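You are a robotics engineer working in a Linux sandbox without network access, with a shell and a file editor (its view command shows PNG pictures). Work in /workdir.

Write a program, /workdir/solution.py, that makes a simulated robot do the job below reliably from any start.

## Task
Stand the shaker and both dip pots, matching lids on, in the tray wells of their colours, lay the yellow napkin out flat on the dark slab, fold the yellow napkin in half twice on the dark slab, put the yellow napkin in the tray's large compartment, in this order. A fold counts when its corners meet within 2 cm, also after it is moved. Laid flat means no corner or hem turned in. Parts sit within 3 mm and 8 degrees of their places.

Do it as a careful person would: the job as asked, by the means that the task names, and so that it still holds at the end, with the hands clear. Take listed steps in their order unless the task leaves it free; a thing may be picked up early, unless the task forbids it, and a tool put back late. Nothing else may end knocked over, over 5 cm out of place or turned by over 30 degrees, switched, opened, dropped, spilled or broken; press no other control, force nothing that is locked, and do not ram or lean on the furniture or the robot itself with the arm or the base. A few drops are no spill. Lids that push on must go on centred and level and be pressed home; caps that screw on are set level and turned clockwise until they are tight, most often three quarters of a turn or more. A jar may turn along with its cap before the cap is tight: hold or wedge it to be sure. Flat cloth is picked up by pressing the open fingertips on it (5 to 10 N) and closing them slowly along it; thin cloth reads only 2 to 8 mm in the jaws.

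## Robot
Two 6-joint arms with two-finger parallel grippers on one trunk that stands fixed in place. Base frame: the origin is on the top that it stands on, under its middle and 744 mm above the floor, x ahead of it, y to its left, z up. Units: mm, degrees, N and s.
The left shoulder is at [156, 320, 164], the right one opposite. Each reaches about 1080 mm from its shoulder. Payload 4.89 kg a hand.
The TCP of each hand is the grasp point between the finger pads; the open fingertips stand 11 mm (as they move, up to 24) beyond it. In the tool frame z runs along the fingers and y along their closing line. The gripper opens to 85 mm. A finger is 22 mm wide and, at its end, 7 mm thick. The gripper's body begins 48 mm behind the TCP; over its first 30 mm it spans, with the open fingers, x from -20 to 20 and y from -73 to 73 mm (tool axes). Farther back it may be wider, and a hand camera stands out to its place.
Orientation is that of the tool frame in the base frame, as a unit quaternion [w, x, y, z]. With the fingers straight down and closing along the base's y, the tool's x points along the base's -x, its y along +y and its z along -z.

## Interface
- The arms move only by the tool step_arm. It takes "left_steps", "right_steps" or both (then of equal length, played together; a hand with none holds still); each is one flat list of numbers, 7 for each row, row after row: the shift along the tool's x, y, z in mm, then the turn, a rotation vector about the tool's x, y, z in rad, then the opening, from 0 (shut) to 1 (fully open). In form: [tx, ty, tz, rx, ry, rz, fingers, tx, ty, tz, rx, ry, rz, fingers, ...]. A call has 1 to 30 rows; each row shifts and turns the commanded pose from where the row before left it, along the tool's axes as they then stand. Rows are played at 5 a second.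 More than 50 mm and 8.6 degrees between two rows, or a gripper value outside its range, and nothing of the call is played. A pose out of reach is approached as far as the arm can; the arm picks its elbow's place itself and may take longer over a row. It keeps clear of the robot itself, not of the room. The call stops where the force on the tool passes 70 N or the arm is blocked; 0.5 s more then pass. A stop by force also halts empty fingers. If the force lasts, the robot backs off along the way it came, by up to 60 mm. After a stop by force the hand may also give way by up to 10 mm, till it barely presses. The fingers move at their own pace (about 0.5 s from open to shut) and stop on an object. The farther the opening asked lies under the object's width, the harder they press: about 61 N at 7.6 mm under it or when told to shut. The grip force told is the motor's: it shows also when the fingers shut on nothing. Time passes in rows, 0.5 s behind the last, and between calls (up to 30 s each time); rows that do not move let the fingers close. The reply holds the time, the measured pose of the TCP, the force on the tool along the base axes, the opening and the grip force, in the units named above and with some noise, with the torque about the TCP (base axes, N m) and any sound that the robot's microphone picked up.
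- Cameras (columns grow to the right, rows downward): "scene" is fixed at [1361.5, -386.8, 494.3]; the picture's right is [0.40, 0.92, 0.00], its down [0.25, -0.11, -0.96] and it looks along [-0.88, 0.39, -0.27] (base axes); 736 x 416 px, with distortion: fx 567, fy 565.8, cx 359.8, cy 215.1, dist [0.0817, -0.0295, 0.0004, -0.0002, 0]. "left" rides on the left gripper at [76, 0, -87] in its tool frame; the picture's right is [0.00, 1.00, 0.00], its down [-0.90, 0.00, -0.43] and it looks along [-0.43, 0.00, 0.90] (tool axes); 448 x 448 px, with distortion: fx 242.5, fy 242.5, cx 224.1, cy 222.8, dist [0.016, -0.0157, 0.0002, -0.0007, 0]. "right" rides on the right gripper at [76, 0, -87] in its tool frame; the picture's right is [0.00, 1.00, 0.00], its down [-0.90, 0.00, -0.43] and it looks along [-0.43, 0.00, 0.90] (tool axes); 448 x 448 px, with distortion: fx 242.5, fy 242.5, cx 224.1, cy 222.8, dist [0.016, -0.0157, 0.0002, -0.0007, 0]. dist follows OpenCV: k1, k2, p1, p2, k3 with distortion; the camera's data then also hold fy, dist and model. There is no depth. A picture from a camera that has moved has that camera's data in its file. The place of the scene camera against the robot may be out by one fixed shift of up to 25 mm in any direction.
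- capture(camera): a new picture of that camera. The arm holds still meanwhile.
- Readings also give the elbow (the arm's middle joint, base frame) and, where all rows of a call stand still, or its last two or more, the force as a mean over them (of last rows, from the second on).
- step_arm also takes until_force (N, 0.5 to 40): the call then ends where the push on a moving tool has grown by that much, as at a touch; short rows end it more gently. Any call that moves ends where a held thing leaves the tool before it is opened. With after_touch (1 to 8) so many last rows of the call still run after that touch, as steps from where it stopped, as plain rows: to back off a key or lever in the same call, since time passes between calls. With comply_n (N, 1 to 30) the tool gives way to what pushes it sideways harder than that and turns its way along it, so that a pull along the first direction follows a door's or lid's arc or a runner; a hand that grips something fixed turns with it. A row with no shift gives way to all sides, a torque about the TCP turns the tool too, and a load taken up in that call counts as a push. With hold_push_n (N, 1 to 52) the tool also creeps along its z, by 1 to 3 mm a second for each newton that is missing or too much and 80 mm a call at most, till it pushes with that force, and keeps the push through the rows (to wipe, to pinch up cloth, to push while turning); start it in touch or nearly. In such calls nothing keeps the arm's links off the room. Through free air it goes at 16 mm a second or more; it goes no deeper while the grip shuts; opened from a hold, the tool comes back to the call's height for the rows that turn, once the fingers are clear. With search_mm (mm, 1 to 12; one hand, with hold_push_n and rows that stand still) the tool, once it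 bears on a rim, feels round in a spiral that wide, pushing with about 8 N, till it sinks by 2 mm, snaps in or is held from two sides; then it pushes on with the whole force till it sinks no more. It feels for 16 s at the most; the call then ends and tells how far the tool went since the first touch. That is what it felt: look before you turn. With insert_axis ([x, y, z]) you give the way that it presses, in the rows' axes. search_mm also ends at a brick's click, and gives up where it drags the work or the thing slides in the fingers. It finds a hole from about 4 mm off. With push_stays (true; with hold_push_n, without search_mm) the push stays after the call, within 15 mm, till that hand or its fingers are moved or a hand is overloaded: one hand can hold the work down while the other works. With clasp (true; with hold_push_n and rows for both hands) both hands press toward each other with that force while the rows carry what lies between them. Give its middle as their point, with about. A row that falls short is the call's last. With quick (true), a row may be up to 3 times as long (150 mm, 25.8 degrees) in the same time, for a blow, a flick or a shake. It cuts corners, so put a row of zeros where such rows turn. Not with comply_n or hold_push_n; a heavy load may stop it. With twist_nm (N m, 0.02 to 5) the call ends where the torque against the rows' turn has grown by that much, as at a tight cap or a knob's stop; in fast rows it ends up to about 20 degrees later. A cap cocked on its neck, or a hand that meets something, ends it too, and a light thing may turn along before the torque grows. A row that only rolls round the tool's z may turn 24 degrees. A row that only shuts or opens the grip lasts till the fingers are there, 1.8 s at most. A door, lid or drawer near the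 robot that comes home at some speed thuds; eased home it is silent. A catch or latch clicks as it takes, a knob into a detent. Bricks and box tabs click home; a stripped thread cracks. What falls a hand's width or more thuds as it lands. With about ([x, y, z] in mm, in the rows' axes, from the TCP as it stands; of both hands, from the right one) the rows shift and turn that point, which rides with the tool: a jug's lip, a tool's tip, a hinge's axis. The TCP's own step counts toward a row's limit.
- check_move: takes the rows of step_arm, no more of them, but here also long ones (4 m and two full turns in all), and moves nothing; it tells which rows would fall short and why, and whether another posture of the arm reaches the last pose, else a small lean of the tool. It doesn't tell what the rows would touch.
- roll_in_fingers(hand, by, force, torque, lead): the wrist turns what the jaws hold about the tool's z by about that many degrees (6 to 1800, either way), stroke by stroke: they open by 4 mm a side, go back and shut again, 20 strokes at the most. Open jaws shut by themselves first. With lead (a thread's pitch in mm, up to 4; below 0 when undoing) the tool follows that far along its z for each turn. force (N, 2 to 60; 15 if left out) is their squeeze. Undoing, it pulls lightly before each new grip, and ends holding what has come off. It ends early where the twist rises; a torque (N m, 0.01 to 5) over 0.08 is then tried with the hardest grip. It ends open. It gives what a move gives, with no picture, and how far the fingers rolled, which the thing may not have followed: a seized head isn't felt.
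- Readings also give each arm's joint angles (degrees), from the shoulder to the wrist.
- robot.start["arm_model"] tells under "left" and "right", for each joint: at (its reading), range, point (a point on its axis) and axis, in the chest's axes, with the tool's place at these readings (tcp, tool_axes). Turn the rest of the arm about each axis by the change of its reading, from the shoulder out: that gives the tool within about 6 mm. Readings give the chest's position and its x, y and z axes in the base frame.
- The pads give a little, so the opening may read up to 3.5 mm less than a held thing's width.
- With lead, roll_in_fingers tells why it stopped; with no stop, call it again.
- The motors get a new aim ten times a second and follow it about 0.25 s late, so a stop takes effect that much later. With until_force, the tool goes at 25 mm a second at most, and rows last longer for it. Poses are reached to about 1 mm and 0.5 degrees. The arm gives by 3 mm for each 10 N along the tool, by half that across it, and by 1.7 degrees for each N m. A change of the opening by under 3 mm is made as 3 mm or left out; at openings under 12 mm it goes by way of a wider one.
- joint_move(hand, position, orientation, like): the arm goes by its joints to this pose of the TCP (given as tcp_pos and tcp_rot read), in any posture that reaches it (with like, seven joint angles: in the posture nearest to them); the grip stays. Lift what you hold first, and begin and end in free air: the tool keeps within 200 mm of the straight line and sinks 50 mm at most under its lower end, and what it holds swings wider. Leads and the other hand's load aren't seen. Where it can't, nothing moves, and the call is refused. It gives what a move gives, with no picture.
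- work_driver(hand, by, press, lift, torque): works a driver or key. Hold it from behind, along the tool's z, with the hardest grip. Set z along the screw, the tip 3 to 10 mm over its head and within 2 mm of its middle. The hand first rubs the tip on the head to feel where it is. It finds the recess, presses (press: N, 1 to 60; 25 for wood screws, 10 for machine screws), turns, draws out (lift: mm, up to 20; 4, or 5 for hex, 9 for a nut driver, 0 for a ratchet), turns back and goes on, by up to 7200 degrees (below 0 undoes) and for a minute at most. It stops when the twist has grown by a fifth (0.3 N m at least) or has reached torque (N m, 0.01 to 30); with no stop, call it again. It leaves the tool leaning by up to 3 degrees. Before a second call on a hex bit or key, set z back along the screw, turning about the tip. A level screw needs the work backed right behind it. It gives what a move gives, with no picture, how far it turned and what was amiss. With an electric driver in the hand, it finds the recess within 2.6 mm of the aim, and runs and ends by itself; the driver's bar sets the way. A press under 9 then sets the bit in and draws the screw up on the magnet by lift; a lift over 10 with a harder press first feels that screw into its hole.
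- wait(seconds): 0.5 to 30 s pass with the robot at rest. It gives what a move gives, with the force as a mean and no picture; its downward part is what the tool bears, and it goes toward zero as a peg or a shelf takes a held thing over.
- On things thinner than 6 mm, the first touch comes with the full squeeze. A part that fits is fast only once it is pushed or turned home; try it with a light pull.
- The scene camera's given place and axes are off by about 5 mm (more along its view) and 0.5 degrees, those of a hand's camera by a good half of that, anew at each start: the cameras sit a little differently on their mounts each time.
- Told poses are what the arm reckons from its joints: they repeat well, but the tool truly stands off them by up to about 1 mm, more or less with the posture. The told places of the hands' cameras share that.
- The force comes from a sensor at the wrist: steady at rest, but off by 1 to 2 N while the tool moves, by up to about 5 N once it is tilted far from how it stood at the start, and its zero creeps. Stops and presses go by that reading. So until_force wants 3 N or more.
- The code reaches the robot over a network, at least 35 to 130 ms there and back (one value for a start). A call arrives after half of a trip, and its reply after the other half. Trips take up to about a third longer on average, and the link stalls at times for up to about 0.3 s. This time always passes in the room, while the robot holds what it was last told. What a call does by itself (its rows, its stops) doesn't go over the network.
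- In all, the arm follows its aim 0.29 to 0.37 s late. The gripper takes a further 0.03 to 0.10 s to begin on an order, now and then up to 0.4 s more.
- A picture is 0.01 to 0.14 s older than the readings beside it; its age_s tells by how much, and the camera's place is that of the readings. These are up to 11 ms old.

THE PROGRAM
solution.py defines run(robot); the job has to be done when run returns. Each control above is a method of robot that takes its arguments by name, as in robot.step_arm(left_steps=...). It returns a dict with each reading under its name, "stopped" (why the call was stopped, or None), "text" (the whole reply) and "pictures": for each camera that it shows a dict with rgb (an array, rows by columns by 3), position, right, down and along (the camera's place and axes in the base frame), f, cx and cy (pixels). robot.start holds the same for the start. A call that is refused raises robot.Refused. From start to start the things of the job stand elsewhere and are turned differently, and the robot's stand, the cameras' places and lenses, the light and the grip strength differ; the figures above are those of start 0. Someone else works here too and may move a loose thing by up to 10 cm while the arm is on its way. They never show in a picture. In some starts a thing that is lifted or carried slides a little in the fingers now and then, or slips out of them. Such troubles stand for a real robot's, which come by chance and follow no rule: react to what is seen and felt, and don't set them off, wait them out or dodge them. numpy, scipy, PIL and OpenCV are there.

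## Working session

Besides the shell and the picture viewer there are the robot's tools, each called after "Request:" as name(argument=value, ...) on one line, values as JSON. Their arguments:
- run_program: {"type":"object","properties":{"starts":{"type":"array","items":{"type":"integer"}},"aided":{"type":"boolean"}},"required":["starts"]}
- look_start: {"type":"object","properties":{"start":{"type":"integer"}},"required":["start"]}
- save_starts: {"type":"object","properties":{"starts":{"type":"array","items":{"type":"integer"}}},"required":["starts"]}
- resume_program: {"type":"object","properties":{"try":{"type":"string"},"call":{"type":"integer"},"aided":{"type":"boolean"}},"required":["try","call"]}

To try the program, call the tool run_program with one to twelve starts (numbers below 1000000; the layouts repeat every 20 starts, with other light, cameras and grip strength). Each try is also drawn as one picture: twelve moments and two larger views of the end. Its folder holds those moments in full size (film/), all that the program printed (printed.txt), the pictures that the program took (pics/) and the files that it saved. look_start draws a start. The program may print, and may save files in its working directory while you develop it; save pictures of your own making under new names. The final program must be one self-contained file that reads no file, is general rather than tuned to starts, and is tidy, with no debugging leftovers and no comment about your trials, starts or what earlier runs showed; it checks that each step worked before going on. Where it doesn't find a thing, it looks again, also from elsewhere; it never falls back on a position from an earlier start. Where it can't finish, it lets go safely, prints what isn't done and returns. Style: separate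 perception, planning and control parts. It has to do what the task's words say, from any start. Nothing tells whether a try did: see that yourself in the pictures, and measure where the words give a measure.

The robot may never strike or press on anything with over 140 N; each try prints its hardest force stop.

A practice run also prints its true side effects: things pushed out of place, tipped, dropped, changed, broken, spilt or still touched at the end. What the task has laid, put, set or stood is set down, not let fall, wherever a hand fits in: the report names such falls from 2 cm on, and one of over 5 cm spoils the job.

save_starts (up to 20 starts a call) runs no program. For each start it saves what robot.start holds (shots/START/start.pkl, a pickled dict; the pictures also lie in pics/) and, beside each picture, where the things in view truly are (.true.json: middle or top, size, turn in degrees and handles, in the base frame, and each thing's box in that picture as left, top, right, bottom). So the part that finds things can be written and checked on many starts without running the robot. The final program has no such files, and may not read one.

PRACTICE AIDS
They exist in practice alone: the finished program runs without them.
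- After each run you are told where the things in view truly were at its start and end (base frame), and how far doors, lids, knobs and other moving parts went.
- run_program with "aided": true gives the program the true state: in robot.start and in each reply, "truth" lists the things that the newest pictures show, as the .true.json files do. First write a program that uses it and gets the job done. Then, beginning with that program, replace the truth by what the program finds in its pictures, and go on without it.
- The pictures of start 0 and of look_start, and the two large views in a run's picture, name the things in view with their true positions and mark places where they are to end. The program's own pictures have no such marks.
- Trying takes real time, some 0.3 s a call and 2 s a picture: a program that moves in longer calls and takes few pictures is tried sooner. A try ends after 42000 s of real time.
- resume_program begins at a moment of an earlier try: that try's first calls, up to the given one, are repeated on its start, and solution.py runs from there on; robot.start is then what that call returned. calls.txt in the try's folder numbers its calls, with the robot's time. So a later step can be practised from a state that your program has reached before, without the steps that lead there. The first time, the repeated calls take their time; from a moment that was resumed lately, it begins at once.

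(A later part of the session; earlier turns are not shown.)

```bash
cd /workdir && cat src/40_plan.py src/50_control.py src/55_eyes.py
```

```text
TRAVEL_HEIGHT = 125.0
CARRY_HEIGHT = 46.0  # just clear of the pots, so that a thing that slips out doesn't fall far
GRIP_TILTS = (0, 15, 30, 45, 55)
GRIP_YAWS = range(0, 360, 10)
GRIP_MARGIN = 24.0

Transfer = namedtuple("Transfer", "hand way")


def grip_line(thing, rot, level):
    """The poses by which a hand comes down on a thing: to look at it, over it, just clear of it and holding it."""
    shape, along = thing.shape, rot[:, 2]
    pad = thing.foot + (shape.tips + 11 * abs(rot[2, 0]) - 10 * along[2]) * UP
    hold = pad - (tip_reach(shape.width) - 10) * along
    near = hold + 26 * UP
    sight = rot @ unit([max(rot[2, 0] / along[2], -0.22), 0, 1])
    lens_on_foot = thing.foot - rot @ CAMERA_MOUNT
    look = lens_on_foot - sight * max(255 + shape.tips, (lens_on_foot[2] - level - TRAVEL_HEIGHT - 35) / sight[2])
    return [Pose(place, rot) for place in (look, near + 55 * unit(UP - along), near, hold)]


def view_cone(pose, target):
    """The space through which a hand's camera sees a place and its surroundings."""
    lens = pose.pos + pose.rot @ CAMERA_MOUNT
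    centres = [lens + share * (target - lens) for share in (0.3, 0.55, 0.8)]
    return capsules([(centre, centre, 0.42 * np.linalg.norm(centre - lens)) for centre in centres])


def cheapest_way(tolls, lengths, start, goal):
    """The cells of the cheapest way through a grid of tolls, whose last axis closes on itself; None if there is none.

    Cells are given by their flat indices; `lengths` tells how long the steps between cells are.
    """
    cells, tolls = np.arange(tolls.size).reshape(tolls.shape), tolls.ravel()
    ends = np.array([np.roll(cells, step, (0, 1, 2)).ravel() for step in itertools.product((-1, 0, 1), repeat=3) if step > (0, 0, 0)])
    starts, ends = (side[np.isfinite(tolls + tolls[ends])] for side in np.broadcast_arrays(cells.ravel(), ends))
    graph = sparse.csr_matrix((lengths(starts, ends) * (tolls[starts] + tolls[ends]), (starts, ends)), (tolls.size,) * 2)
    costs, onward = csgraph.dijkstra(graph, directed=False, indices=goal, return_predecessors=True)
    way = [start]
    while onward[way[-1]] >= 0:
        way.append(onward[way[-1]])
    return way if np.isfinite(costs[start]) else None


class Planner:
    """Chooses postures and paths that keep clear of the robot, the table, the wall and the things."""

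    def __init__(self, site):
        self.site = site
        self.random = np.random.default_rng(0)
        self.unreached = []

    def room(self, hand, joints, opening=FULL_OPENING, other=None, travelling=False, things=None):
        """Room (mm) of postures to everything known, and to the other arm if its joint angles are given."""
        links = arm_shape(hand, np.nan_to_num(joints), opening)[1]
        moving = part(links, MOVING)
        ends = np.array(moving[:2])
        lows = (ends[..., 2] - self.site.level if travelling else self.site.over_table(ends)).min(0) - moving.radii
        rooms = [own_room(joints, links), self.site.over_background(np.linspace(*ends[..., 0, :], 12)).min(0) - 0.8 * moving.radii[0],
                 (self.site.over_background(ends).min(0) - 0.8 * moving.radii).min(-1),
                 lows[..., 1:].min(-1) - TRAVEL_HEIGHT if travelling else 4 * (lows[..., :-2].min(-1) - 12)]
        if self.site.wall is not None:
            normal, distance = self.site.wall
            rooms.append(distance - 15 - ((ends @ normal).max(0) + moving.radii).max(-1))
        if other is not None:
            rooms.append(mutual_room(links, arm_shape(OTHER[hand], np.nan_to_num(other), opening)[1]))
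        if things is not None:
            rooms.append(2 * gap(moving, things))
        rooms += [np.where(self.effort(joints, posture) < 14, -1, np.inf) for side, posture in self.unreached if side == hand]
        return np.nan_to_num(np.min(np.broadcast_arrays(*rooms), axis=0), nan=-999.0)

    @staticmethod
    def effort(start, goal):
        return np.linalg.norm((goal - start) * [1, 1, 1, 0.6, 0.6, 0.4], axis=-1)

    def route(self, hand, start, goal, other):
        """Postures that lead from start to goal, straight or by way of others; None if there is no way."""
        least = min(self.room(hand, np.array([start, goal]), other=other, travelling=True).min() - 2, 5)

        def clear(a, b):
            steps = np.linspace(a, b, int(abs(b - a).max() / 2.5) + 2)
            return self.room(hand, steps, other=other, travelling=True).min() >= least

        if clear(start, goal):
            return [start, goal]
        spread = self.random.uniform(0.3, 1.5, (600, 1)) * [25, 20, 30, 20, 10, 50]
        ways = start + self.random.uniform(0, 1, (600, 6)) * (goal - start) + self.random.normal(0, spread)
        places = arm_shape(hand, ways)[0].pos
        ways = ways[(self.room(hand, ways, other=other, travelling=True) > 10)
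                    & (places[:, 0] > 0) & (abs(places[:, 1]) < 780) & (places[:, 2] < 650)]
        ways = ways[np.argsort(self.effort(start, ways) + self.effort(ways, goal))][:120]
        firsts, lasts = [], []
        for way in ways:
            first, last = clear(start, way), clear(way, goal)
            if first and last:
                return [start, way, goal]
            firsts += [way] * int(first)
            lasts += [way] * int(last)
        return next(([start, a, b, goal] for a, b in itertools.product(firsts[:15], lasts[:15]) if clear(a, b)), None)

    def rests(self, hand, roll=0.0):
        """Raised postures in which an arm can wait."""
        rests = np.array([[swing, lift, bend, lift + bend, 90, roll] for swing in range(-90, 21, 15)
                          for lift, bend in ((-15, 100), (0, 80), (15, 50))], float)
        return rests[self.room(hand, rests, travelling=True) > 5]

    def room_from_resting(self, hand, work):
        """The room that the other arm can leave to each row of postures by waiting in the right place."""
        links = arm_shape(hand, np.nan_to_num(work))[1]
        return np.max([mutual_room(links, arm_shape(OTHER[hand], rest)[1]).min(-1) for rest in self.rests(OTHER[hand])], axis=0)

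    def best_rest(self, hand, joints, work, cone):
        """Where an arm waits while the other takes the postures `work`, and perhaps looks through a cone."""
        rests = np.vstack([joints, self.rests(hand, joints[5])])
        rooms = mutual_room(arm_shape(OTHER[hand], work)[1], arm_shape(hand, rests[:, None])[1])
        worth = np.minimum(rooms, 60).mean(-1) + 4 * np.minimum(rooms.min(-1), 30)
        if cone is not None:
            worth += 0.5 * np.minimum(gap(part(arm_shape(hand, rests)[1], OUTER), cone), 20)
        return rests[np.argmax(worth - 0.1 * self.effort(joints, rests))]

    def view_pose(self, hand, target, distance, joints, rots, sight):
        """The handiest pose from which a hand's camera sees a place, with no part of its arm or the trunk between.

        `sight` is the angle between the fingers and the line of sight.
        """
        lenses = target - distance * rots @ turn([0, 1, 0], -sight) @ UP
        poses = Pose(lenses - rots @ CAMERA_MOUNT, rots)
        postures = arm_joints(hand, poses)
        ray = capsules([(lenses, target + 0 * lenses, 25)])
        arm = part(arm_shape(hand, np.nan_to_num(postures))[1], ARM)
        rooms = np.min([self.room(hand, postures), self.room(hand, postures, travelling=True),
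                        self.room_from_resting(hand, postures[:, None]), gap(ray, arm), gap(ray, TRUNK)], axis=0)
        if rooms.max() < 3:
            return None
        worth = np.minimum(rooms, 25) - 0.15 * self.effort(joints, np.nan_to_num(postures))
        best = np.argmax(np.where(rooms < 3, -np.inf, worth))
        return Pose(poses.pos[best], rots[best])

    def best_grip(self, hand, thing, tilt, joints):
        """The best way to hold a thing where it stands with a given tilt: its worth, the number of its yaw, its posture."""
        lines = [grip_line(thing, tool_rot(yaw, tilt), self.site.level) for yaw in GRIP_YAWS]
        postures = arm_joints(hand, stack([stack(line) for line in lines]))
        rooms = self.room(hand, postures, thing.shape.width + GRIP_MARGIN, things=self.site.obstacles(thing)).min(-1)
        usable = rooms > 1
        if usable.any():
            rooms[usable] = np.minimum(rooms[usable], self.room_from_resting(hand, postures[usable]))
        worth = np.where(rooms > 1, np.minimum(rooms, 24) - 0.3 * tilt - 0.03 * self.effort(joints, postures[:, 0]), -np.inf)
        best = worth.argmax()
        return worth[best], best, np.nan_to_num(postures[best, 0])

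    def transfer(self, thing, foot, joints):
        """The best transfer of a thing to a place by one of the hands in `joints`; None if there is none."""
        options = []
        for tilt, hand in itertools.product(GRIP_TILTS, joints):
            taking, take_yaw, posture = self.best_grip(hand, thing, tilt, joints[hand])
            putting, put_yaw, _ = self.best_grip(hand, thing._replace(foot=foot), tilt, posture)
            options.append((taking + putting, hand, tilt, take_yaw, put_yaw))
        return first(self.low_way(thing, foot, *option) for worth, *option in sorted(options, reverse=True) if np.isfinite(worth))

    def low_way(self, thing, foot, hand, tilt, take_yaw, put_yaw):
        """The transfer that keeps a thing upright, low, clear of the others and, where it can, over the bare table."""
        site, steps, spare = self.site, int(span(thing.foot, foot) / 42) + 1, 9
        along = at_height(foot - thing.foot, 0) / steps
        ahead, aside = np.mgrid[-spare:steps + spare + 1, -spare:spare + 1][..., None]
        feet = thing.foot + ahead * along + aside * np.cross(UP, along)
        ramps = [end[2] + 26 - 0.4 * np.maximum(np.linalg.norm((feet - end)[..., :2], axis=-1) - 85, 0) for end in (thing.foot, foot)]
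        feet[..., 2] = np.maximum(np.maximum(*ramps), site.level + CARRY_HEIGHT * thing.scale)
        holds = stack([grip_line(thing, tool_rot(yaw, tilt), site.level)[-1] for yaw in GRIP_YAWS])
        places, others = feet[..., None, :] + holds.pos - thing.foot, site.obstacles(thing, thing._replace(foot=foot))
        postures = arm_joints(hand, Pose(places, holds.rot))
        rooms = np.minimum(self.room(hand, postures), 2 * gap(capsules([(feet, feet + 30 * UP, thing.shape.girth)]), joined(FEET, others))[..., None])
        usable = rooms > 0
        rooms[usable] = np.minimum(rooms[usable], self.room(hand, postures[usable], thing.shape.width, self.rests(OTHER[hand])[0], things=others))
        ends = np.ravel_multi_index(((spare, spare + steps), (spare, spare), (take_yaw, put_yaw)), rooms.shape)
        rooms.flat[ends] = 5
        tolls = np.where(rooms > 1, 1 + 5 * ramp(rooms, 40, 0) ** 2 + site.hazard(feet)[..., None], np.inf)
        places, postures = places.reshape(-1, 3), postures.reshape(-1, 6)

        def lengths(a, b):
            effort = self.effort(postures[a], postures[b])
            return np.where(effort < 35, np.hypot(np.linalg.norm(places[a] - places[b], axis=-1), 3 * effort), np.inf)

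        way = cheapest_way(tolls, lengths, *ends)
        return way and Transfer(hand, [Pose(places[cell], holds.rot[cell % len(GRIP_YAWS)]) for cell in way])


# ======================================================================================
# Control
# ======================================================================================

def pose_of(stop):
    """A hand's part of a station is a pose, or a pose with an opening."""
    return stop if isinstance(stop, Pose) else stop[0]


class Arms:
    """Turns poses in the base frame into the robot's relative steps, and keeps its latest readings."""

    MAX_ROWS = 30
    GIVE = 0.22  # mm by which a hand on cloth yields to each newton
    FELL_SHORT = "fell short"

    def __init__(self, robot, planner):
        self.robot = robot
        self.planner = planner
        self.readings = robot.start
        self.aim = {hand: self.pose(hand) for hand in HANDS}
        self.opening = {hand: 0.0 if self.readings[hand + "_grip_force"] > 5 else min(self.width(hand), FULL_OPENING)
                        for hand in HANDS}

    def pose(self, hand):
        w, x, y, z = self.readings[hand + "_tcp_rot"]
        return Pose(np.array(self.readings[hand + "_tcp_pos"], float), Rotation.from_quat([x, y, z, w]).as_matrix())

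    def width(self, hand):
        return float(self.readings[hand + "_width"])

    def squeeze(self, hand):
        return float(self.readings[hand + "_grip_force"])

    def force(self, hand):
        return np.array(self.readings[hand + "_ft_force"], float)

    def joints(self, hand):
        reckoned = arm_joints(hand, self.aim[hand])
        return np.delete(self.readings[hand + "_joint angles"], 2) if np.isnan(reckoned).any() else reckoned

    def wait(self, seconds=0.5):
        self.readings = self.robot.wait(seconds=seconds)

    def picture(self, camera):
        return self.robot.capture(camera=camera)["pictures"][camera]

    def _rows(self, hand, path):
        rows, last = [], self.aim[hand]
        for pose, opening in path:
            rows += [*(last.rot.T @ (pose.pos - last.pos)), *Rotation.from_matrix(last.rot.T @ pose.rot).as_rotvec(),
                     np.clip(opening / FULL_OPENING, 0, 1)]
            last = pose
        return [float(value) for value in rows]

    def _rebase(self, hands, trust):
        for hand in hands:
            self.aim[hand] = between(self.aim[hand], self.pose(hand), trust)

    def _astray(self, hand):
        pose, aim = self.pose(hand), self.aim[hand]
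        slack = 0.5 * np.linalg.norm(self.force(hand))
        return np.linalg.norm(pose.pos - aim.pos) > 7 + slack or angle_between(pose.rot, aim.rot) > 3 + slack / 2

    def play(self, paths, **options):
        """Plays one (pose, opening) a row for each hand. Returns why it stopped early, or None."""
        for start in range(0, len(next(iter(paths.values()))), self.MAX_ROWS):
            parts = {hand: path[start:start + self.MAX_ROWS] for hand, path in paths.items()}
            steps = {hand + "_steps": self._rows(hand, part) for hand, part in parts.items()}
            try:
                self.readings = self.robot.step_arm(**steps, **options)
            except self.robot.Refused as refusal:
                return "was refused: %s" % refusal
            stopped = self.readings["stopped"]
            for hand, part in parts.items():
                self.aim[hand], self.opening[hand] = part[-1]
            if not stopped and not options and any(map(self._astray, parts)):
                self.wait()
                stopped = self.FELL_SHORT if any(map(self._astray, parts)) else None
            if stopped or options:
                self._rebase(parts, 1.0)
            if stopped:
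                return stopped
        return None

    def glide(self, *stations, step=45.0, gradual=False, **options):
        """Straight moves through stations, each {hand: pose} or {hand: (pose, opening)}, at `step` mm a row.

        The fingers take a new opening at once, or `gradual`ly along the way.
        """
        now = {hand: (self.aim[hand], self.opening[hand]) for station in stations for hand in station}
        paths = {hand: [] for hand in now}
        for station in stations:
            goal = {**now, **{hand: (to, now[hand][1]) if isinstance(to, Pose) else to for hand, to in station.items()}}
            rows = int(np.ceil(max(max(np.linalg.norm(goal[hand][0].pos - now[hand][0].pos) / step,
                                       angle_between(goal[hand][0].rot, now[hand][0].rot) / 8.0, 1) for hand in now)))
            for hand in now:
                (start, was), (end, opening) = now[hand], goal[hand]
                paths[hand] += [(between(start, end, share), opening + gradual * (1 - share) * (was - opening))
                                for share in np.linspace(0, 1, rows + 1)[1:]]
            now = goal
        return self.play(paths, **options)

    def move(self, *stations, **how):
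        """A glide through free air, where a stop is trouble."""
        stopped = self.glide(*stations, **how)
        if stopped:
            raise (NoWay if stopped == self.FELL_SHORT else Trouble)("a move " + stopped)
        self._rebase(stations[-1], 0.5)

    def grip(self, openings):
        return self.play({hand: [(self.aim[hand], opening)] * 2 for hand, opening in openings.items()})

    def touch(self, hand, depth, force=3.0, step=3.0):
        """Goes straight down till the tool meets something. Returns whether it did."""
        return bool(self.glide({hand: shifted(self.aim[hand], -depth * UP)}, step=step, until_force=force))

    def press(self, hands, force):
        """Lowers hands from just over the table till each bears on it with this force, or a little more."""
        self.wait()
        free = {hand: self.force(hand)[2] for hand in hands}
        for _ in range(14):
            missing = {hand: force - self.force(hand)[2] + free[hand] for hand in hands}
            downs = {hand: 0 if -4 < lack < 1 else 1.5 if lack > force - 0.5 else self.GIVE * lack for hand, lack in missing.items()}
            if not any(downs.values()):
                return
            self.play({hand: [(shifted(self.aim[hand], -down * UP), self.opening[hand])] * 3 for hand, down in downs.items()})

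    def rise(self, *hands):
        """Lifts hands straight up to the height for travel."""
        top = self.planner.site.level + TRAVEL_HEIGHT + 30
        low = {hand: shifted(self.aim[hand], (top - self.aim[hand].pos[2]) * UP)
               for hand in hands if self.aim[hand].pos[2] < top - 20}
        if low:
            self.glide(low)

    def let_go(self):
        """Sets down whatever the hands still hold, opens them and lifts them clear."""
        for hand in HANDS:
            if self.width(hand) > max(self.opening[hand] + 3, 8):
                self.touch(hand, self.aim[hand].pos[2] - self.planner.site.level - 20, force=5, step=5)
        pinching = {hand: shifted(aim, (self.planner.site.level + 40 - aim.pos[2]) * UP)
                    for hand, aim in self.aim.items() if self.width(hand) < 8}
        if pinching:
            self.glide(pinching, step=5, until_force=5)
        self.grip({hand: min(self.width(hand) + 20, FULL_OPENING) for hand in HANDS})
        self.rise(*HANDS)
        self.grip({hand: FULL_OPENING for hand in HANDS})

    def back_along(self, hand, path, step):
        """Takes a hand that has stopped on a path back to its first pose."""
        aim = self.aim[hand]
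        passed = np.argmin([np.linalg.norm(pose.pos - aim.pos) + angle_between(pose.rot, aim.rot) for pose in path])
        self.glide(*[{hand: pose} for pose in path[:max(passed, 1)][::-1]], step=step)

    def _swing(self, hand, goal):
        """Takes an arm to a posture by a clear way, and back if it falls short. Returns whether it got there."""
        if abs(goal - self.joints(hand)).max() < 0.05:
            return True
        route = self.planner.route(hand, self.joints(hand), goal, self.joints(OTHER[hand]))
        if route is None:
            return False
        fine = np.vstack([np.linspace(a, b, int(abs(b - a).max() * 3) + 2) for a, b in zip(route, route[1:])])
        poses, path = [Pose(*pose) for pose in zip(*arm_shape(hand, fine)[0])], [self.aim[hand]]
        for pose, following in zip(poses, poses[1:]):
            if np.linalg.norm(following.pos - path[-1].pos) > 47 or angle_between(following.rot, path[-1].rot) > 7.9:
                path.append(pose)
        try:
            self.move(*[{hand: pose} for pose in path[1:] + poses[-1:] * 3], step=49)
        except NoWay:
            self.planner.unreached.append((hand, self.joints(hand)))
            self.back_along(hand, path, 45)
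            return False
        return True

    def make_way(self, hand, poses, cone):
        """Moves the other arm out of the way of poses that this hand is to take, and out of its camera's cone."""
        other = OTHER[hand]
        work = arm_joints(hand, stack(poses))
        work = np.vstack([np.linspace(self.joints(hand), work[0], 6), work])
        self.rise(*HANDS)
        self._swing(other, self.planner.best_rest(other, self.joints(other), work, cone))

    def travel(self, station, then=(), cone=None):
        """Takes the hands of a station to their raised poses, and makes sure that they can go on through others."""
        leader = next(iter(station))
        paths = {hand: [(to[hand], 0) if isinstance(to[hand], Pose) else to[hand] for to in then] for hand in station}
        self.make_way(leader, [station[leader], *(pose for pose, _ in paths[leader])], cone)
        for hand, pose in station.items():
            if not self._swing(hand, arm_joints(hand, pose)):
                self._give_up(hand, pose)
        if then:
            steps = {hand + "_steps": self._rows(hand, path) for hand, path in paths.items()}
            short = re.search(r"(left|right) hand would fall short: rows? (\d+)", self.robot.check_move(**steps)["text"])
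            if short:
                self._give_up(short[1], paths[short[1]][int(short[2]) - 1][0])

    def _give_up(self, hand, pose):
        self.planner.unreached.append((hand, arm_joints(hand, pose)))
        raise NoWay("no clear way for the %s arm" % hand)


class Eyes:
    """Takes the hand cameras to where they are needed, and keeps the site up to date with what they show."""

    CALIBRATION_VIEWS = ((-90, 400, 17), (0, 430, 40), (90, 400, 17), (180, 330, 5))  # yaw, distance, tilt
    THINGS = (("red", "pot"), ("green", "pot"), ("red", "lid"), ("green", "lid"), ("grey", "shaker"))

    def __init__(self, arms):
        self.arms, self.planner, self.site = arms, arms.planner, arms.planner.site
        self.mounts = {hand: np.zeros(6) for hand in HANDS}
        self.whites = {hand: 1.0 for hand in HANDS}
        self.overviews = []

    def view(self, hand):
        own, other = (arm_shape(side, self.arms.joints(side))[1] for side in (hand, OTHER[hand]))
        return View(self.arms.picture(hand), self.mounts[hand], self.whites[hand], joined(part(own, ARM), other, TRUNK))

    def aim_at(self, target, distance, hands=None, yaws=range(0, 360, 20), tilts=(17, 32, 2), sight=17):
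        """Brings a camera to look at a place, from above if it can. Returns its hand, or None."""
        hands = hands or (HANDS if target[1] > 150 else HANDS[::-1])
        for tilt, hand, _ in itertools.product(tilts, hands, range(2)):
            rots = np.array([tool_rot(yaw, tilt) for yaw in yaws])
            pose = self.planner.view_pose(hand, np.asarray(target, float), distance, self.arms.joints(hand), rots, sight)
            if pose is not None:
                try:
                    self.arms.travel({hand: pose}, cone=view_cone(pose, target))
                    return hand
                except NoWay:
                    continue
        return None

    def look(self, target, distance, **how):
        """A view of a place, in a list that is empty if no camera gets there."""
        hand = self.aim_at(target, distance, **how)
        return [self.view(hand)] if hand else []

    def _assume_wall(self, normal):
        """Till the table's end has been seen, the room is taken to end where the left arm does."""
        links = arm_shape("left", self.arms.joints("left"))[1]
        self.site.wall = normal, (np.maximum(links.starts @ normal, links.ends @ normal) + links.radii).max() + 18

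    def _slab_pictures(self, hand, slab):
        """Pictures of the whole slab from all sides, and close ones of its front corners."""
        for yaw, distance, tilt in self.CALIBRATION_VIEWS:
            if self.aim_at(slab.centre, distance, [hand], MIRROR[hand][1] * (yaw + np.arange(-40, 41, 20)), (tilt, 17)):
                yield self.arms.picture(hand)
        for left in (0.65, -0.65):
            if self.aim_at(slab.centre + slab.half * slab.axes() @ [0.8, left, 0], 280, [hand], slab.yaw + np.arange(-40, 41, 20)):
                yield self.arms.picture(hand)

    def find_bearings(self):
        """Finds the slab, and by its edges the table's height and how the cameras truly sit."""
        self._assume_wall(np.array([0.0, 1.0, 0.0]))
        slab = first(find_slab(view) for side in (-40, 140, -200) for view in self.look((320, side, 0), 520))
        if slab is None:
            raise Trouble("the dark slab isn't to be seen")
        self.site.slab = slab
        self._assume_wall(slab.axes()[:, 1])
        pictures = [(hand, picture) for hand in HANDS[::-1] for picture in self._slab_pictures(hand, slab)]
        self.site.slab, self.mounts = calibrate(pictures, slab)
        self.site.level = self.site.slab.centre[2]
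        views = {hand: [View(picture, self.mounts[hand]) for side, picture in pictures if side == hand] for hand in HANDS}
        self.whites = {hand: table_white(views[hand], self.site.slab) if views[hand] else 1.0 for hand in HANDS}
        self.site.brink = find_brink(views["left"] + views["right"], self.site.slab)
        if self.site.brink is None:
            raise Trouble("the table's front edge isn't to be seen")

    def survey(self):
        """Looks over the whole table, each time from other places, and finds its end."""
        slab, self.overviews = self.site.slab, []
        for ahead, left in ((0, 430), (-200, 130), (20, -130), (-200, -350), (60, -450)):
            target = slab.centre + slab.axes() @ at_height((ahead, left) + self.planner.random.uniform(-30, 30, 2), 0)
            self.overviews += self.look(target, 500)
        self.site.wall = find_wall(self.overviews, slab) or self.site.wall
        self.site.bare = bare_reach(self.overviews, self.site.grid())

    def take_stock(self):
        """Finds the tray and all things anew, and makes sure of each from close by."""
        self.survey()
        site, grid = self.site, self.site.grid()
        pattern = site.tray or tray_from_wells(site.level * UP, at_height((2 * WELL_PITCH, 0), site.level), 90)
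        guess = find_tray(self.overviews, grid, pattern, ["well", "pot", "lid"] if site.tray else ["well"])
        tray = guess and self.see_tray(guess)
        if tray is None:
            raise Trouble("the tray isn't to be seen")
        site.tray, site.things = tray, {key: in_place(tray, key) for key in site.seated}
        for key in self.THINGS:
            if key not in site.seated:
                guesses = likely_things(self.overviews, grid, site.free_room(grid) < 20, *key, tray.scale)
                guesses = [guess._replace(foot=site.ground(guess.foot)) for guess in guesses] + [in_place(tray, key)]
                found = first(measure_thing(view, guess) for guess in guesses for view in self.look(guess.circle(), 270))
                if found:
                    site.things[key] = found

    def see_tray(self, guess):
        return first(measure_tray(view, guess) for view in self.look(guess.wells["grey"].foot, 290))

    def check_tray(self):
        """Finds the tray anew unless it is seen to stand where it did."""
        known, seen = self.site.tray, self.see_tray(self.site.tray)
        if seen is None or max(span(well.foot, known.wells[colour].foot) for colour, well in seen.wells.items()) > 6:
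            self.take_stock()

    def see_napkin(self, place, reach):
        """The napkin from above, which is thought to lie within a reach of a place; else it is sought farther."""
        site, views = self.site, []
        squarely = site.slab.yaw + np.add.outer((0, 90, 180, 270), (-15, 0, 15)).ravel()
        for distance, off in ((max(2.35 * reach, 280), 0), (520, 0), (520, 130), (520, 130), (520, 200)):
            target = site.ground(place[:2] + off * heading(self.planner.random.uniform(0, 360)))
            views += (self.look(target, distance, yaws=squarely, tilts=(8, 20), sight=8)
                      or self.look(target, distance, tilts=(8, 20, 32), sight=8))
            grid = level_grid(place, 600, 1.0, site.ground(place)[2] + 3)
            napkin = views and find_napkin(views, grid, site.on_tray(grid))
            if napkin:
                return napkin
        raise Trouble("the napkin isn't to be seen")
```

```bash
cd /workdir && cat src/20_napkin.py src/52_draping.py src/70_folding.py
```

```text
# ======================================================================================
# Perception: the napkin
# ======================================================================================

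# A straight stretch of the outline, with the cloth on its left; `square` tells at which ends it makes a right angle.
Edge = namedtuple("Edge", "start end square")


def fit_line(points):
    """A place on the line through points, and its direction from the first of them toward the last."""
    direction, place = cv2.fitLine(points.astype(np.float32), cv2.DIST_L1, 0, 0.01, 0.01).reshape(2, 2).astype(float)
    return place, direction * np.copysign(1, direction @ (points[-1] - points[0]))


def find_napkin(views, grid, on_wood):
    """The napkin on a grid of 1 mm, if the views show all of it. `on_wood` marks where the ground is yellowish too."""
    colours = np.array([cv2.GaussianBlur(view.colours(grid), (5, 5), 1.0) for view in views])
    seen = np.isfinite(colours).all(-1)
    colours = np.take_along_axis(np.nan_to_num(colours), seen.argmax(0)[None, ..., None], axis=0)[0]
    red, green, blue = np.moveaxis(tone(colours), -1, 0)
    gold = (green - blue) * (red - green > -0.04) * (red - green < 0.8 * (green - blue))
    full = np.sort(gold, axis=None)[-9000]
    cloth = np.uint8(gold > full * np.where(on_wood, 0.76, 0.5))
    cloth = cv2.morphologyEx(cv2.morphologyEx(cloth, cv2.MORPH_OPEN, disc(3)), cv2.MORPH_CLOSE, disc(5))
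    outlines = cv2.findContours(cloth, cv2.RETR_EXTERNAL, cv2.CHAIN_APPROX_NONE)[0]
    if full < 0.55 or not outlines:
        return None
    cells = tuple(max(outlines, key=cv2.contourArea)[:, 0, ::-1].T)
    napkin = Napkin(grid[cells][:, :2])
    return napkin if napkin.area > 8000 and ndimage.binary_erosion(seen.any(0), iterations=3)[cells].all() else None


class Napkin:
    """The napkin as its outline, which runs counterclockwise, shows it from above."""

    def __init__(self, outline):
        self.outline = outline
        self.contour = outline.astype(np.float32)
        moments = cv2.moments(self.contour[:, None])
        self.area = moments["m00"]
        self.centre = np.array([moments["m10"], moments["m01"]]) / self.area

    def depth(self, place):
        """How far a place lies inside the outline."""
        return cv2.pointPolygonTest(self.contour, (float(place[0]), float(place[1])), True)

    def chord(self, place, direction):
        """How far the cloth reaches back (below 0) and ahead from a place along a direction."""
        offsets = self.outline - place
        sides = offsets @ left_of(direction) > 0
        crossings = offsets[sides != np.roll(sides, 1)] @ direction
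        if self.depth(place) < 1:
            return np.zeros(2)
        return np.array([crossings[crossings < 0].max(), crossings[crossings > 0].min()])

    def edges(self, band):
        """The straight stretches of the outline, cut to where a band of this depth along them is all cloth."""
        bends = cv2.approxPolyDP(self.contour, 8, True)[:, 0]
        marks = sorted(np.linalg.norm(self.outline - bend, axis=1).argmin() for bend in bends)
        for begin, end in zip(marks, marks[1:] + [marks[0] + len(self.outline)]):
            points = self.outline.take(range(begin + 8, end - 8), axis=0, mode="wrap")
            if len(points) > 50:
                place, along = fit_line(points)
                rim, shallow, middle, deep = (self.chord(place + depth * left_of(along), along) for depth in (6, 25, band, 85))
                back, ahead = max(rim[0], shallow[0], middle[0]), min(rim[1], shallow[1], middle[1])
                square = (abs(deep - shallow) < 14) & (abs(middle - shallow) < 12) & (abs(rim - shallow) < 25)
                yield Edge(place + back * along, place + ahead * along, square)

    def hems(self, yaw, side):
        """The boxes of the whole cloth behind each hem that lies open from corner to corner and faces about a heading."""
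        for start, end, _ in self.edges(25):
            facing = bearing(end - start) - 90
            if self.area > 0.55 * side ** 2 and 0.8 * side < span(start, end) < 1.08 * side and abs(wrap(facing - yaw)) < 50:
                yield (start + end) / 2 - side / 2 * heading(facing), facing, side, span(start, end)

    def corners(self):
        """The corners of the four-sided figure that the outline follows best."""
        corners = cv2.boxPoints(cv2.minAreaRect(self.contour)).astype(float)
        for reach in (40, 14, 7):
            lines = []
            for start, end in zip(corners, np.roll(corners, -1, axis=0)):
                along, offsets = unit(end - start), self.outline - (start + end) / 2
                near = (abs(offsets @ along) < 0.4 * span(start, end)) & (abs(offsets @ left_of(along)) < reach)
                place, along = fit_line(self.outline[near]) if near.sum() > 30 else (start, along)
                lines.append([*left_of(along), -left_of(along) @ place])
            crossings = np.cross(np.roll(lines, 1, axis=0), lines)
            corners = crossings[:, :2] / crossings[:, 2:]
        return corners

    def box(self, yaw):
        """The smallest rectangle round the outline: its middle, its axis nearest to a heading, its length that way, its width."""
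        centre, sides, angle = cv2.minAreaRect(self.contour)
        axis = yaw + wrap(angle - yaw, 90)
        return (np.array(centre), axis, *(sides if abs(wrap(axis - angle, 180)) < 45 else sides[::-1]))

    def ends(self, yaw):
        """The box's axis nearest to a heading, and the tips in that axis's frame: those behind and ahead, right and left."""
        axis, tips = self.box(yaw)[1], []
        for signs in itertools.product((-1, 1), repeat=2):
            points = self.outline @ turn(UP, axis)[:2, :2] * signs
            near = np.linalg.norm(points - points[points.sum(1).argmax()], axis=1) < 12
            tips.append(signs * points[near].max(0))
        return axis, np.reshape(tips, (2, 2, 2))

    def is_flat(self, slack=1.0):
        """Whether it shows as a full square, with no corner or hem turned in. `slack` widens the limits."""
        corners, (centre, yaw, *sides) = self.corners(), self.box(0)
        chords = np.array([[np.ptp(self.chord(centre + aside * heading(way + 90), heading(way)))
                            for aside in np.linspace(-1, 1, 5) * (width / 2 - 28)] for way, width in zip((yaw + 90, yaw), sides)])
        flaws = (np.ptp(chords, axis=1).max() / 15, np.ptp(chords.mean(1)) / 10, -min(map(self.depth, corners)) / 11.5,
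                 abs(span(*corners[::2]) - span(*corners[1::2])) / 25,
                 (1.007 - self.area / cv2.contourArea(corners.astype(np.float32))) / 0.01)
        return max(flaws) < slack

    def tips(self, way, inset):
        """Places so far behind the outline's tips, with the headings of these, from the tip that lies some way on."""
        for off in (0, 90, -90, 180):
            offsets = self.outline - self.centre
            tip = self.outline[(offsets @ heading(way + off) + np.linalg.norm(offsets, axis=1)).argmax()]
            near = self.outline[np.linalg.norm(self.outline - tip, axis=1) < 1.3 * inset]
            outward = unit(tip - near.mean(0))
            if self.depth(tip - inset * outward) > 10:
                yield tip - inset * outward, bearing(outward)


class Draping:
    """Plays the moves of the cloth."""

    SLIDING_PRESSES, PRESSES = {1: 9.0, 2: 6.0}, (6.0, 8.0, 10.0)
    GENTLE_OPENING, LEAST_WIDTH, LEAST_SQUEEZE = 2.0, 1.0, 4.0

    def __init__(self, arms):
        self.arms = arms

    def run(self, move, done):
        """Plays a whole move, and calls `done` with it once the cloth lies. Returns whether the fingers got hold of it."""
        arms, reach = self.arms, move.stations(move.reaching())
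        hover, *later = move.stations(move.stances())
        arms.travel({hand: pose for hand, (pose, _) in hover.items()}, later)
        arms.move(*reach, step=25)
        held = (self.slide if isinstance(move, Slide) else self.carry)(move)
        if held:
            done(move)
            self.leave(move)
        else:
            self.follow(reach[::-1], 20)
        arms.grip({hand: FULL_OPENING for hand in move.holds})
        return held

    def carry(self, move):
        """Takes the cloth up, lets it come to rest and lays it on its place."""
        if not (self.scoop if move.grasp.lean else self.take)(move):
            return False
        way, laying = move.stations(move.carrying()), move.stations(move.laying())
        if isinstance(move, Drape):
            self.follow(way, 30)
            self.secure(move.holds)
            way = laying[:1] * 4
        self.follow(way + laying, move.PACE)
        return True

    def slide(self, move):
        arms, way, press = self.arms, move.stations(move.carrying()), self.SLIDING_PRESSES[len(move.holds)]
        arms.press(move.holds, press)
        rises = {hand: (arms.aim[hand].pos[2] - pose.pos[2]) * UP for hand, (pose, _) in way[0].items()}
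        self.follow([{hand: shifted(station[hand][0], rises[hand]) for hand in rises} for station in way], move.PACE, hold_push_n=press)
        return True

    def leave(self, move):
        """Lets go of the cloth, pats it down where it was held and lifts the hands."""
        if move.leaving():
            opened, aside = move.stations(move.leaving())
            self.arms.glide(opened, opened, opened)
            self.follow([aside], 10)
        if move.patting():
            self.follow(move.stations(move.patting()), 6, gradual=True)
        self.follow(move.stations(move.rising()), 25, gradual=True)

    def scoop(self, move):
        """Closes the fingers round the cloth that sticks out over the table's edge. Returns whether all hold."""
        risen, closing = move.stations(move.taking())
        try:
            self.follow([risen], 5, until_force=10)
        except Trouble:
            self.arms.planner.site.brink += 3  # a finger has met the table from below
            return False
        self.follow([closing], 5, gradual=True)
        self.arms.grip({hand: 0 for hand in move.holds})
        return not self.empty(move)

    def empty(self, move):
        return [hand for hand in move.holds if self.arms.width(hand) < self.LEAST_WIDTH]

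    def take(self, drape):
        """Pinches the cloth and raises it a little; a hand that comes up empty tries again. Returns whether all hold."""
        arms, empty = self.arms, list(drape.holds)
        *_, ready, low, raised = drape.stations(drape.reaching() + drape.taking())
        for press in self.PRESSES:
            self.pinch(drape.grasp, empty, press)
            if not isinstance(drape, Trail):
                arms.grip({hand: 0 for hand in empty})
            self.follow([raised], 12)
            self.secure(drape.holds)
            empty = self.empty(drape)
            if not empty:
                return True
            arms.grip({hand: drape.grasp.opening for hand in empty})
            arms.glide({**low, **{hand: ready[hand] for hand in empty}}, step=10)
        arms.grip({hand: drape.grasp.opening for hand in drape.holds})
        return False

    def pinch(self, grasp, hands, press):
        """Presses the open fingertips on the cloth and closes them slowly along it, no harder than it takes."""
        arms = self.arms
        arms.press(hands, press)
        self.close(grasp, hands, self.GENTLE_OPENING)
        arms.glide({hand: shifted(arms.aim[hand], (2 + arms.GIVE * press) * UP) for hand in hands})
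        self.secure(hands)

    def close(self, grasp, hands, goal):
        """Closes the fingers step by step, with their tips on one level."""
        arms, start = self.arms, self.arms.opening[hands[0]]

        def closing(aim, opening):
            slide = at_height(grasp.ahead * (opening - start) / grasp.opening * heading(grasp.yaw), 0.7 * (opening < 9))
            return shifted(aim, slide - (tip_reach(opening) - tip_reach(start)) * aim.rot[:, 2]), opening

        openings = np.linspace(start, goal, int((start - goal) / 7) + 2)[1:]
        self.check(arms.play({hand: [closing(arms.aim[hand], opening) for opening in openings] for hand in hands}))

    def secure(self, hands):
        """Shuts those hands fully that don't feel the cloth."""
        loose = {hand: 0 for hand in hands if self.arms.squeeze(hand) < self.LEAST_SQUEEZE}
        if loose:
            self.arms.grip(loose)

    def follow(self, stations, step, **how):
        """Goes through stations, and goes on if a hand falters or the cloth leaves it; any other stop is trouble."""
        for tries_left in (4, 3, 2, 1, 0):
            stopped = self.arms.glide(*stations, step=step, **how)
            if not (stopped == Arms.FELL_SHORT and tries_left or self.check(stopped)):
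                return
            distances = [sum(np.linalg.norm(pose_of(to).pos - self.arms.aim[hand].pos) for hand, to in station.items())
                         for station in stations]
            stations = stations[-max(np.argmin(distances[::-1]), 1):]

    @staticmethod
    def check(stopped):
        """Returns whether a call ended because cloth left a hand; any other stop is trouble."""
        if stopped and "left the tool" not in stopped:
            raise Trouble("a move with the napkin " + stopped)
        return bool(stopped)


# ======================================================================================
# The job: the napkin
# ======================================================================================

class Folding:
    """Lays the napkin out flat, folds it twice and puts it into the tray."""

    CRUMPLED, FLAT, HALVED, QUARTERED, STOWED = range(5)
    STEPS = ("napkin laid out flat", "napkin folded once", "napkin folded twice", "napkin in the tray")
    MOVES, WAYS = 30, 5

    def __init__(self, eyes):
        self.eyes, self.arms, self.site = eyes, eyes.arms, eyes.site
        self.draping = Draping(eyes.arms)
        self.stage, self.missed = self.CRUMPLED, False
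        self.side, self.widest = 1.54 * self.site.slab.half, 0.0
        self.place, self.reach = self.site.slab.centre, 225
        self.creases, self.tip, self.flattenings = [], 0.0, 0

    def run(self):
        """Returns the steps that are not done."""
        for moves_left in range(self.MOVES, -1, -1):
            try:
                napkin = self.inspect()
                if self.stage == self.STOWED or not moves_left:
                    break
                self.advance(napkin)
            except Trouble as trouble:
                print("napkin: %s" % trouble)
                self.arms.let_go()
                self.arms.planner.unreached.clear()
        return self.STEPS[self.stage:]

    def inspect(self):
        """Sees how far the napkin has got. A step back is believed only after a second look."""
        if self.stage == self.QUARTERED:
            self.eyes.check_tray()
        for wider in (1.0, 1.2):
            napkin = self.eyes.see_napkin(self.place, wider * self.reach)
            if self.judge(napkin) >= self.stage:
                break
        if self.judge(napkin) > self.stage == self.CRUMPLED:
            self.side = 1.016 * np.sqrt(napkin.area)
        self.stage = self.judge(napkin)
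        self.creases = [*self.creases, self.site.slab.yaw][:np.clip(self.stage - self.FLAT, 0, 2)]
        return napkin

    def judge(self, napkin):
        _, _, *sides = napkin.box(0)
        short, long = np.sort(sides) / self.side
        neat = napkin.area > 0.885 * np.prod(sides) and short > 0.46
        if short > 0.9 and (neat if self.stage >= self.FLAT else napkin.is_flat(max(self.flattenings / 3, 1)) and self.site.slab.beyond(napkin.outline).max() < 12):
            return self.FLAT
        if self.stage >= self.FLAT and neat and short < 0.55 and long > 0.92:
            return self.HALVED
        if self.stage >= self.HALVED and neat and long < 0.56:
            return self.STOWED if self.site.tray.compartment.beyond(napkin.outline).max() < 4 else self.QUARTERED
        return self.CRUMPLED

    def sheets(self, napkin):
        """The napkin's rectangle, for each side by which it can be scooped up next."""
        if self.stage == self.FLAT:
            return [Sheet.of(napkin, self.site.slab.yaw, self.side)]
        if self.stage == self.HALVED:
            return [Sheet.of(napkin, self.creases[0] - 90 * crease, self.side, 1, crease) for crease in (1, -1)]
        return [Sheet.of(napkin, self.creases[0] + 180, self.side, 2, np.sign(wrap(self.creases[0] - self.creases[1])))]

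    def moves(self, napkin):
        """The moves that would bring the napkin on, the best first; None for each that can't be made."""
        planner, slab, compartment = ClothPlanner(self.eyes.planner), self.site.slab, self.site.tray.compartment
        outside = planner.part_at_brink(napkin, self.side)
        if self.stage == self.CRUMPLED:
            step, sheets = planner.flattening, [Sheet(*hem) for hem in napkin.hems(slab.yaw, self.side)]
            ready = [outside] if outside.width > 0.75 * self.side else []
        else:
            step, sheets = planner.stowing if self.stage == self.QUARTERED else planner.folding, self.sheets(napkin)
            ready = filter(planner.sticks_out, sheets)
        if not self.missed:
            yield from map(step, ready)
        if outside.width > 0.4 * self.side:
            yield planner.drawing(napkin, napkin.centre - 55 * heading(slab.yaw))
        if self.stage == self.QUARTERED and compartment.beyond(napkin.centre) < 0:
            yield planner.drawing(napkin, compartment.centre)
        else:
            yield planner.sliding(sheets, step)
        if self.stage == self.CRUMPLED and napkin.area > min(1.04 * self.widest, 0.7 * self.side ** 2):
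            yield planner.spreading(napkin, self.side)
            if span(napkin.centre, slab.centre) > 45:
                yield planner.drawing(napkin, slab.centre)
        yield planner.trailing(napkin, self.side, self.tip)

    def advance(self, napkin):
        """Makes the next move, by the first way that the arms can go."""
        for _ in range(self.WAYS):
            move = first(self.moves(napkin))
            if move is None:
                break
            try:
                self.missed = not self.draping.run(move, self.note)
            except NoWay:
                continue
            if isinstance(move, Trail):
                self.widest, self.tip = 0.0, self.tip + 90 * self.missed
            elif isinstance(move, Spread):
                self.widest = max(self.widest, napkin.area)
            return
        raise Trouble("the arms don't reach it")

    def note(self, move):
        """Keeps track of where the napkin lies after a move, which ways its creases face, and where its loosest tip is."""
        self.place = move.lay.centre
        if isinstance(move, Slide):
            self.creases = [crease + wrap(move.lay.yaw - move.grasp.yaw) for crease in self.creases]
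        elif isinstance(move, Turnover):
            self.creases = [*self.creases, self.site.slab.yaw]
        elif isinstance(move, Stow):
            self.creases = [move.lay.yaw + np.sign(move.grasp.lean) * (crease - self.site.slab.yaw) for crease in self.creases]
        else:
            self.creases = []
            self.flattenings += isinstance(move, Flatten)
        self.tip = bearing(-heading(self.creases).sum(-1)) if self.creases else move.lay.yaw + 180
        self.reach = (225, 200, 140)[len(self.creases)]
```

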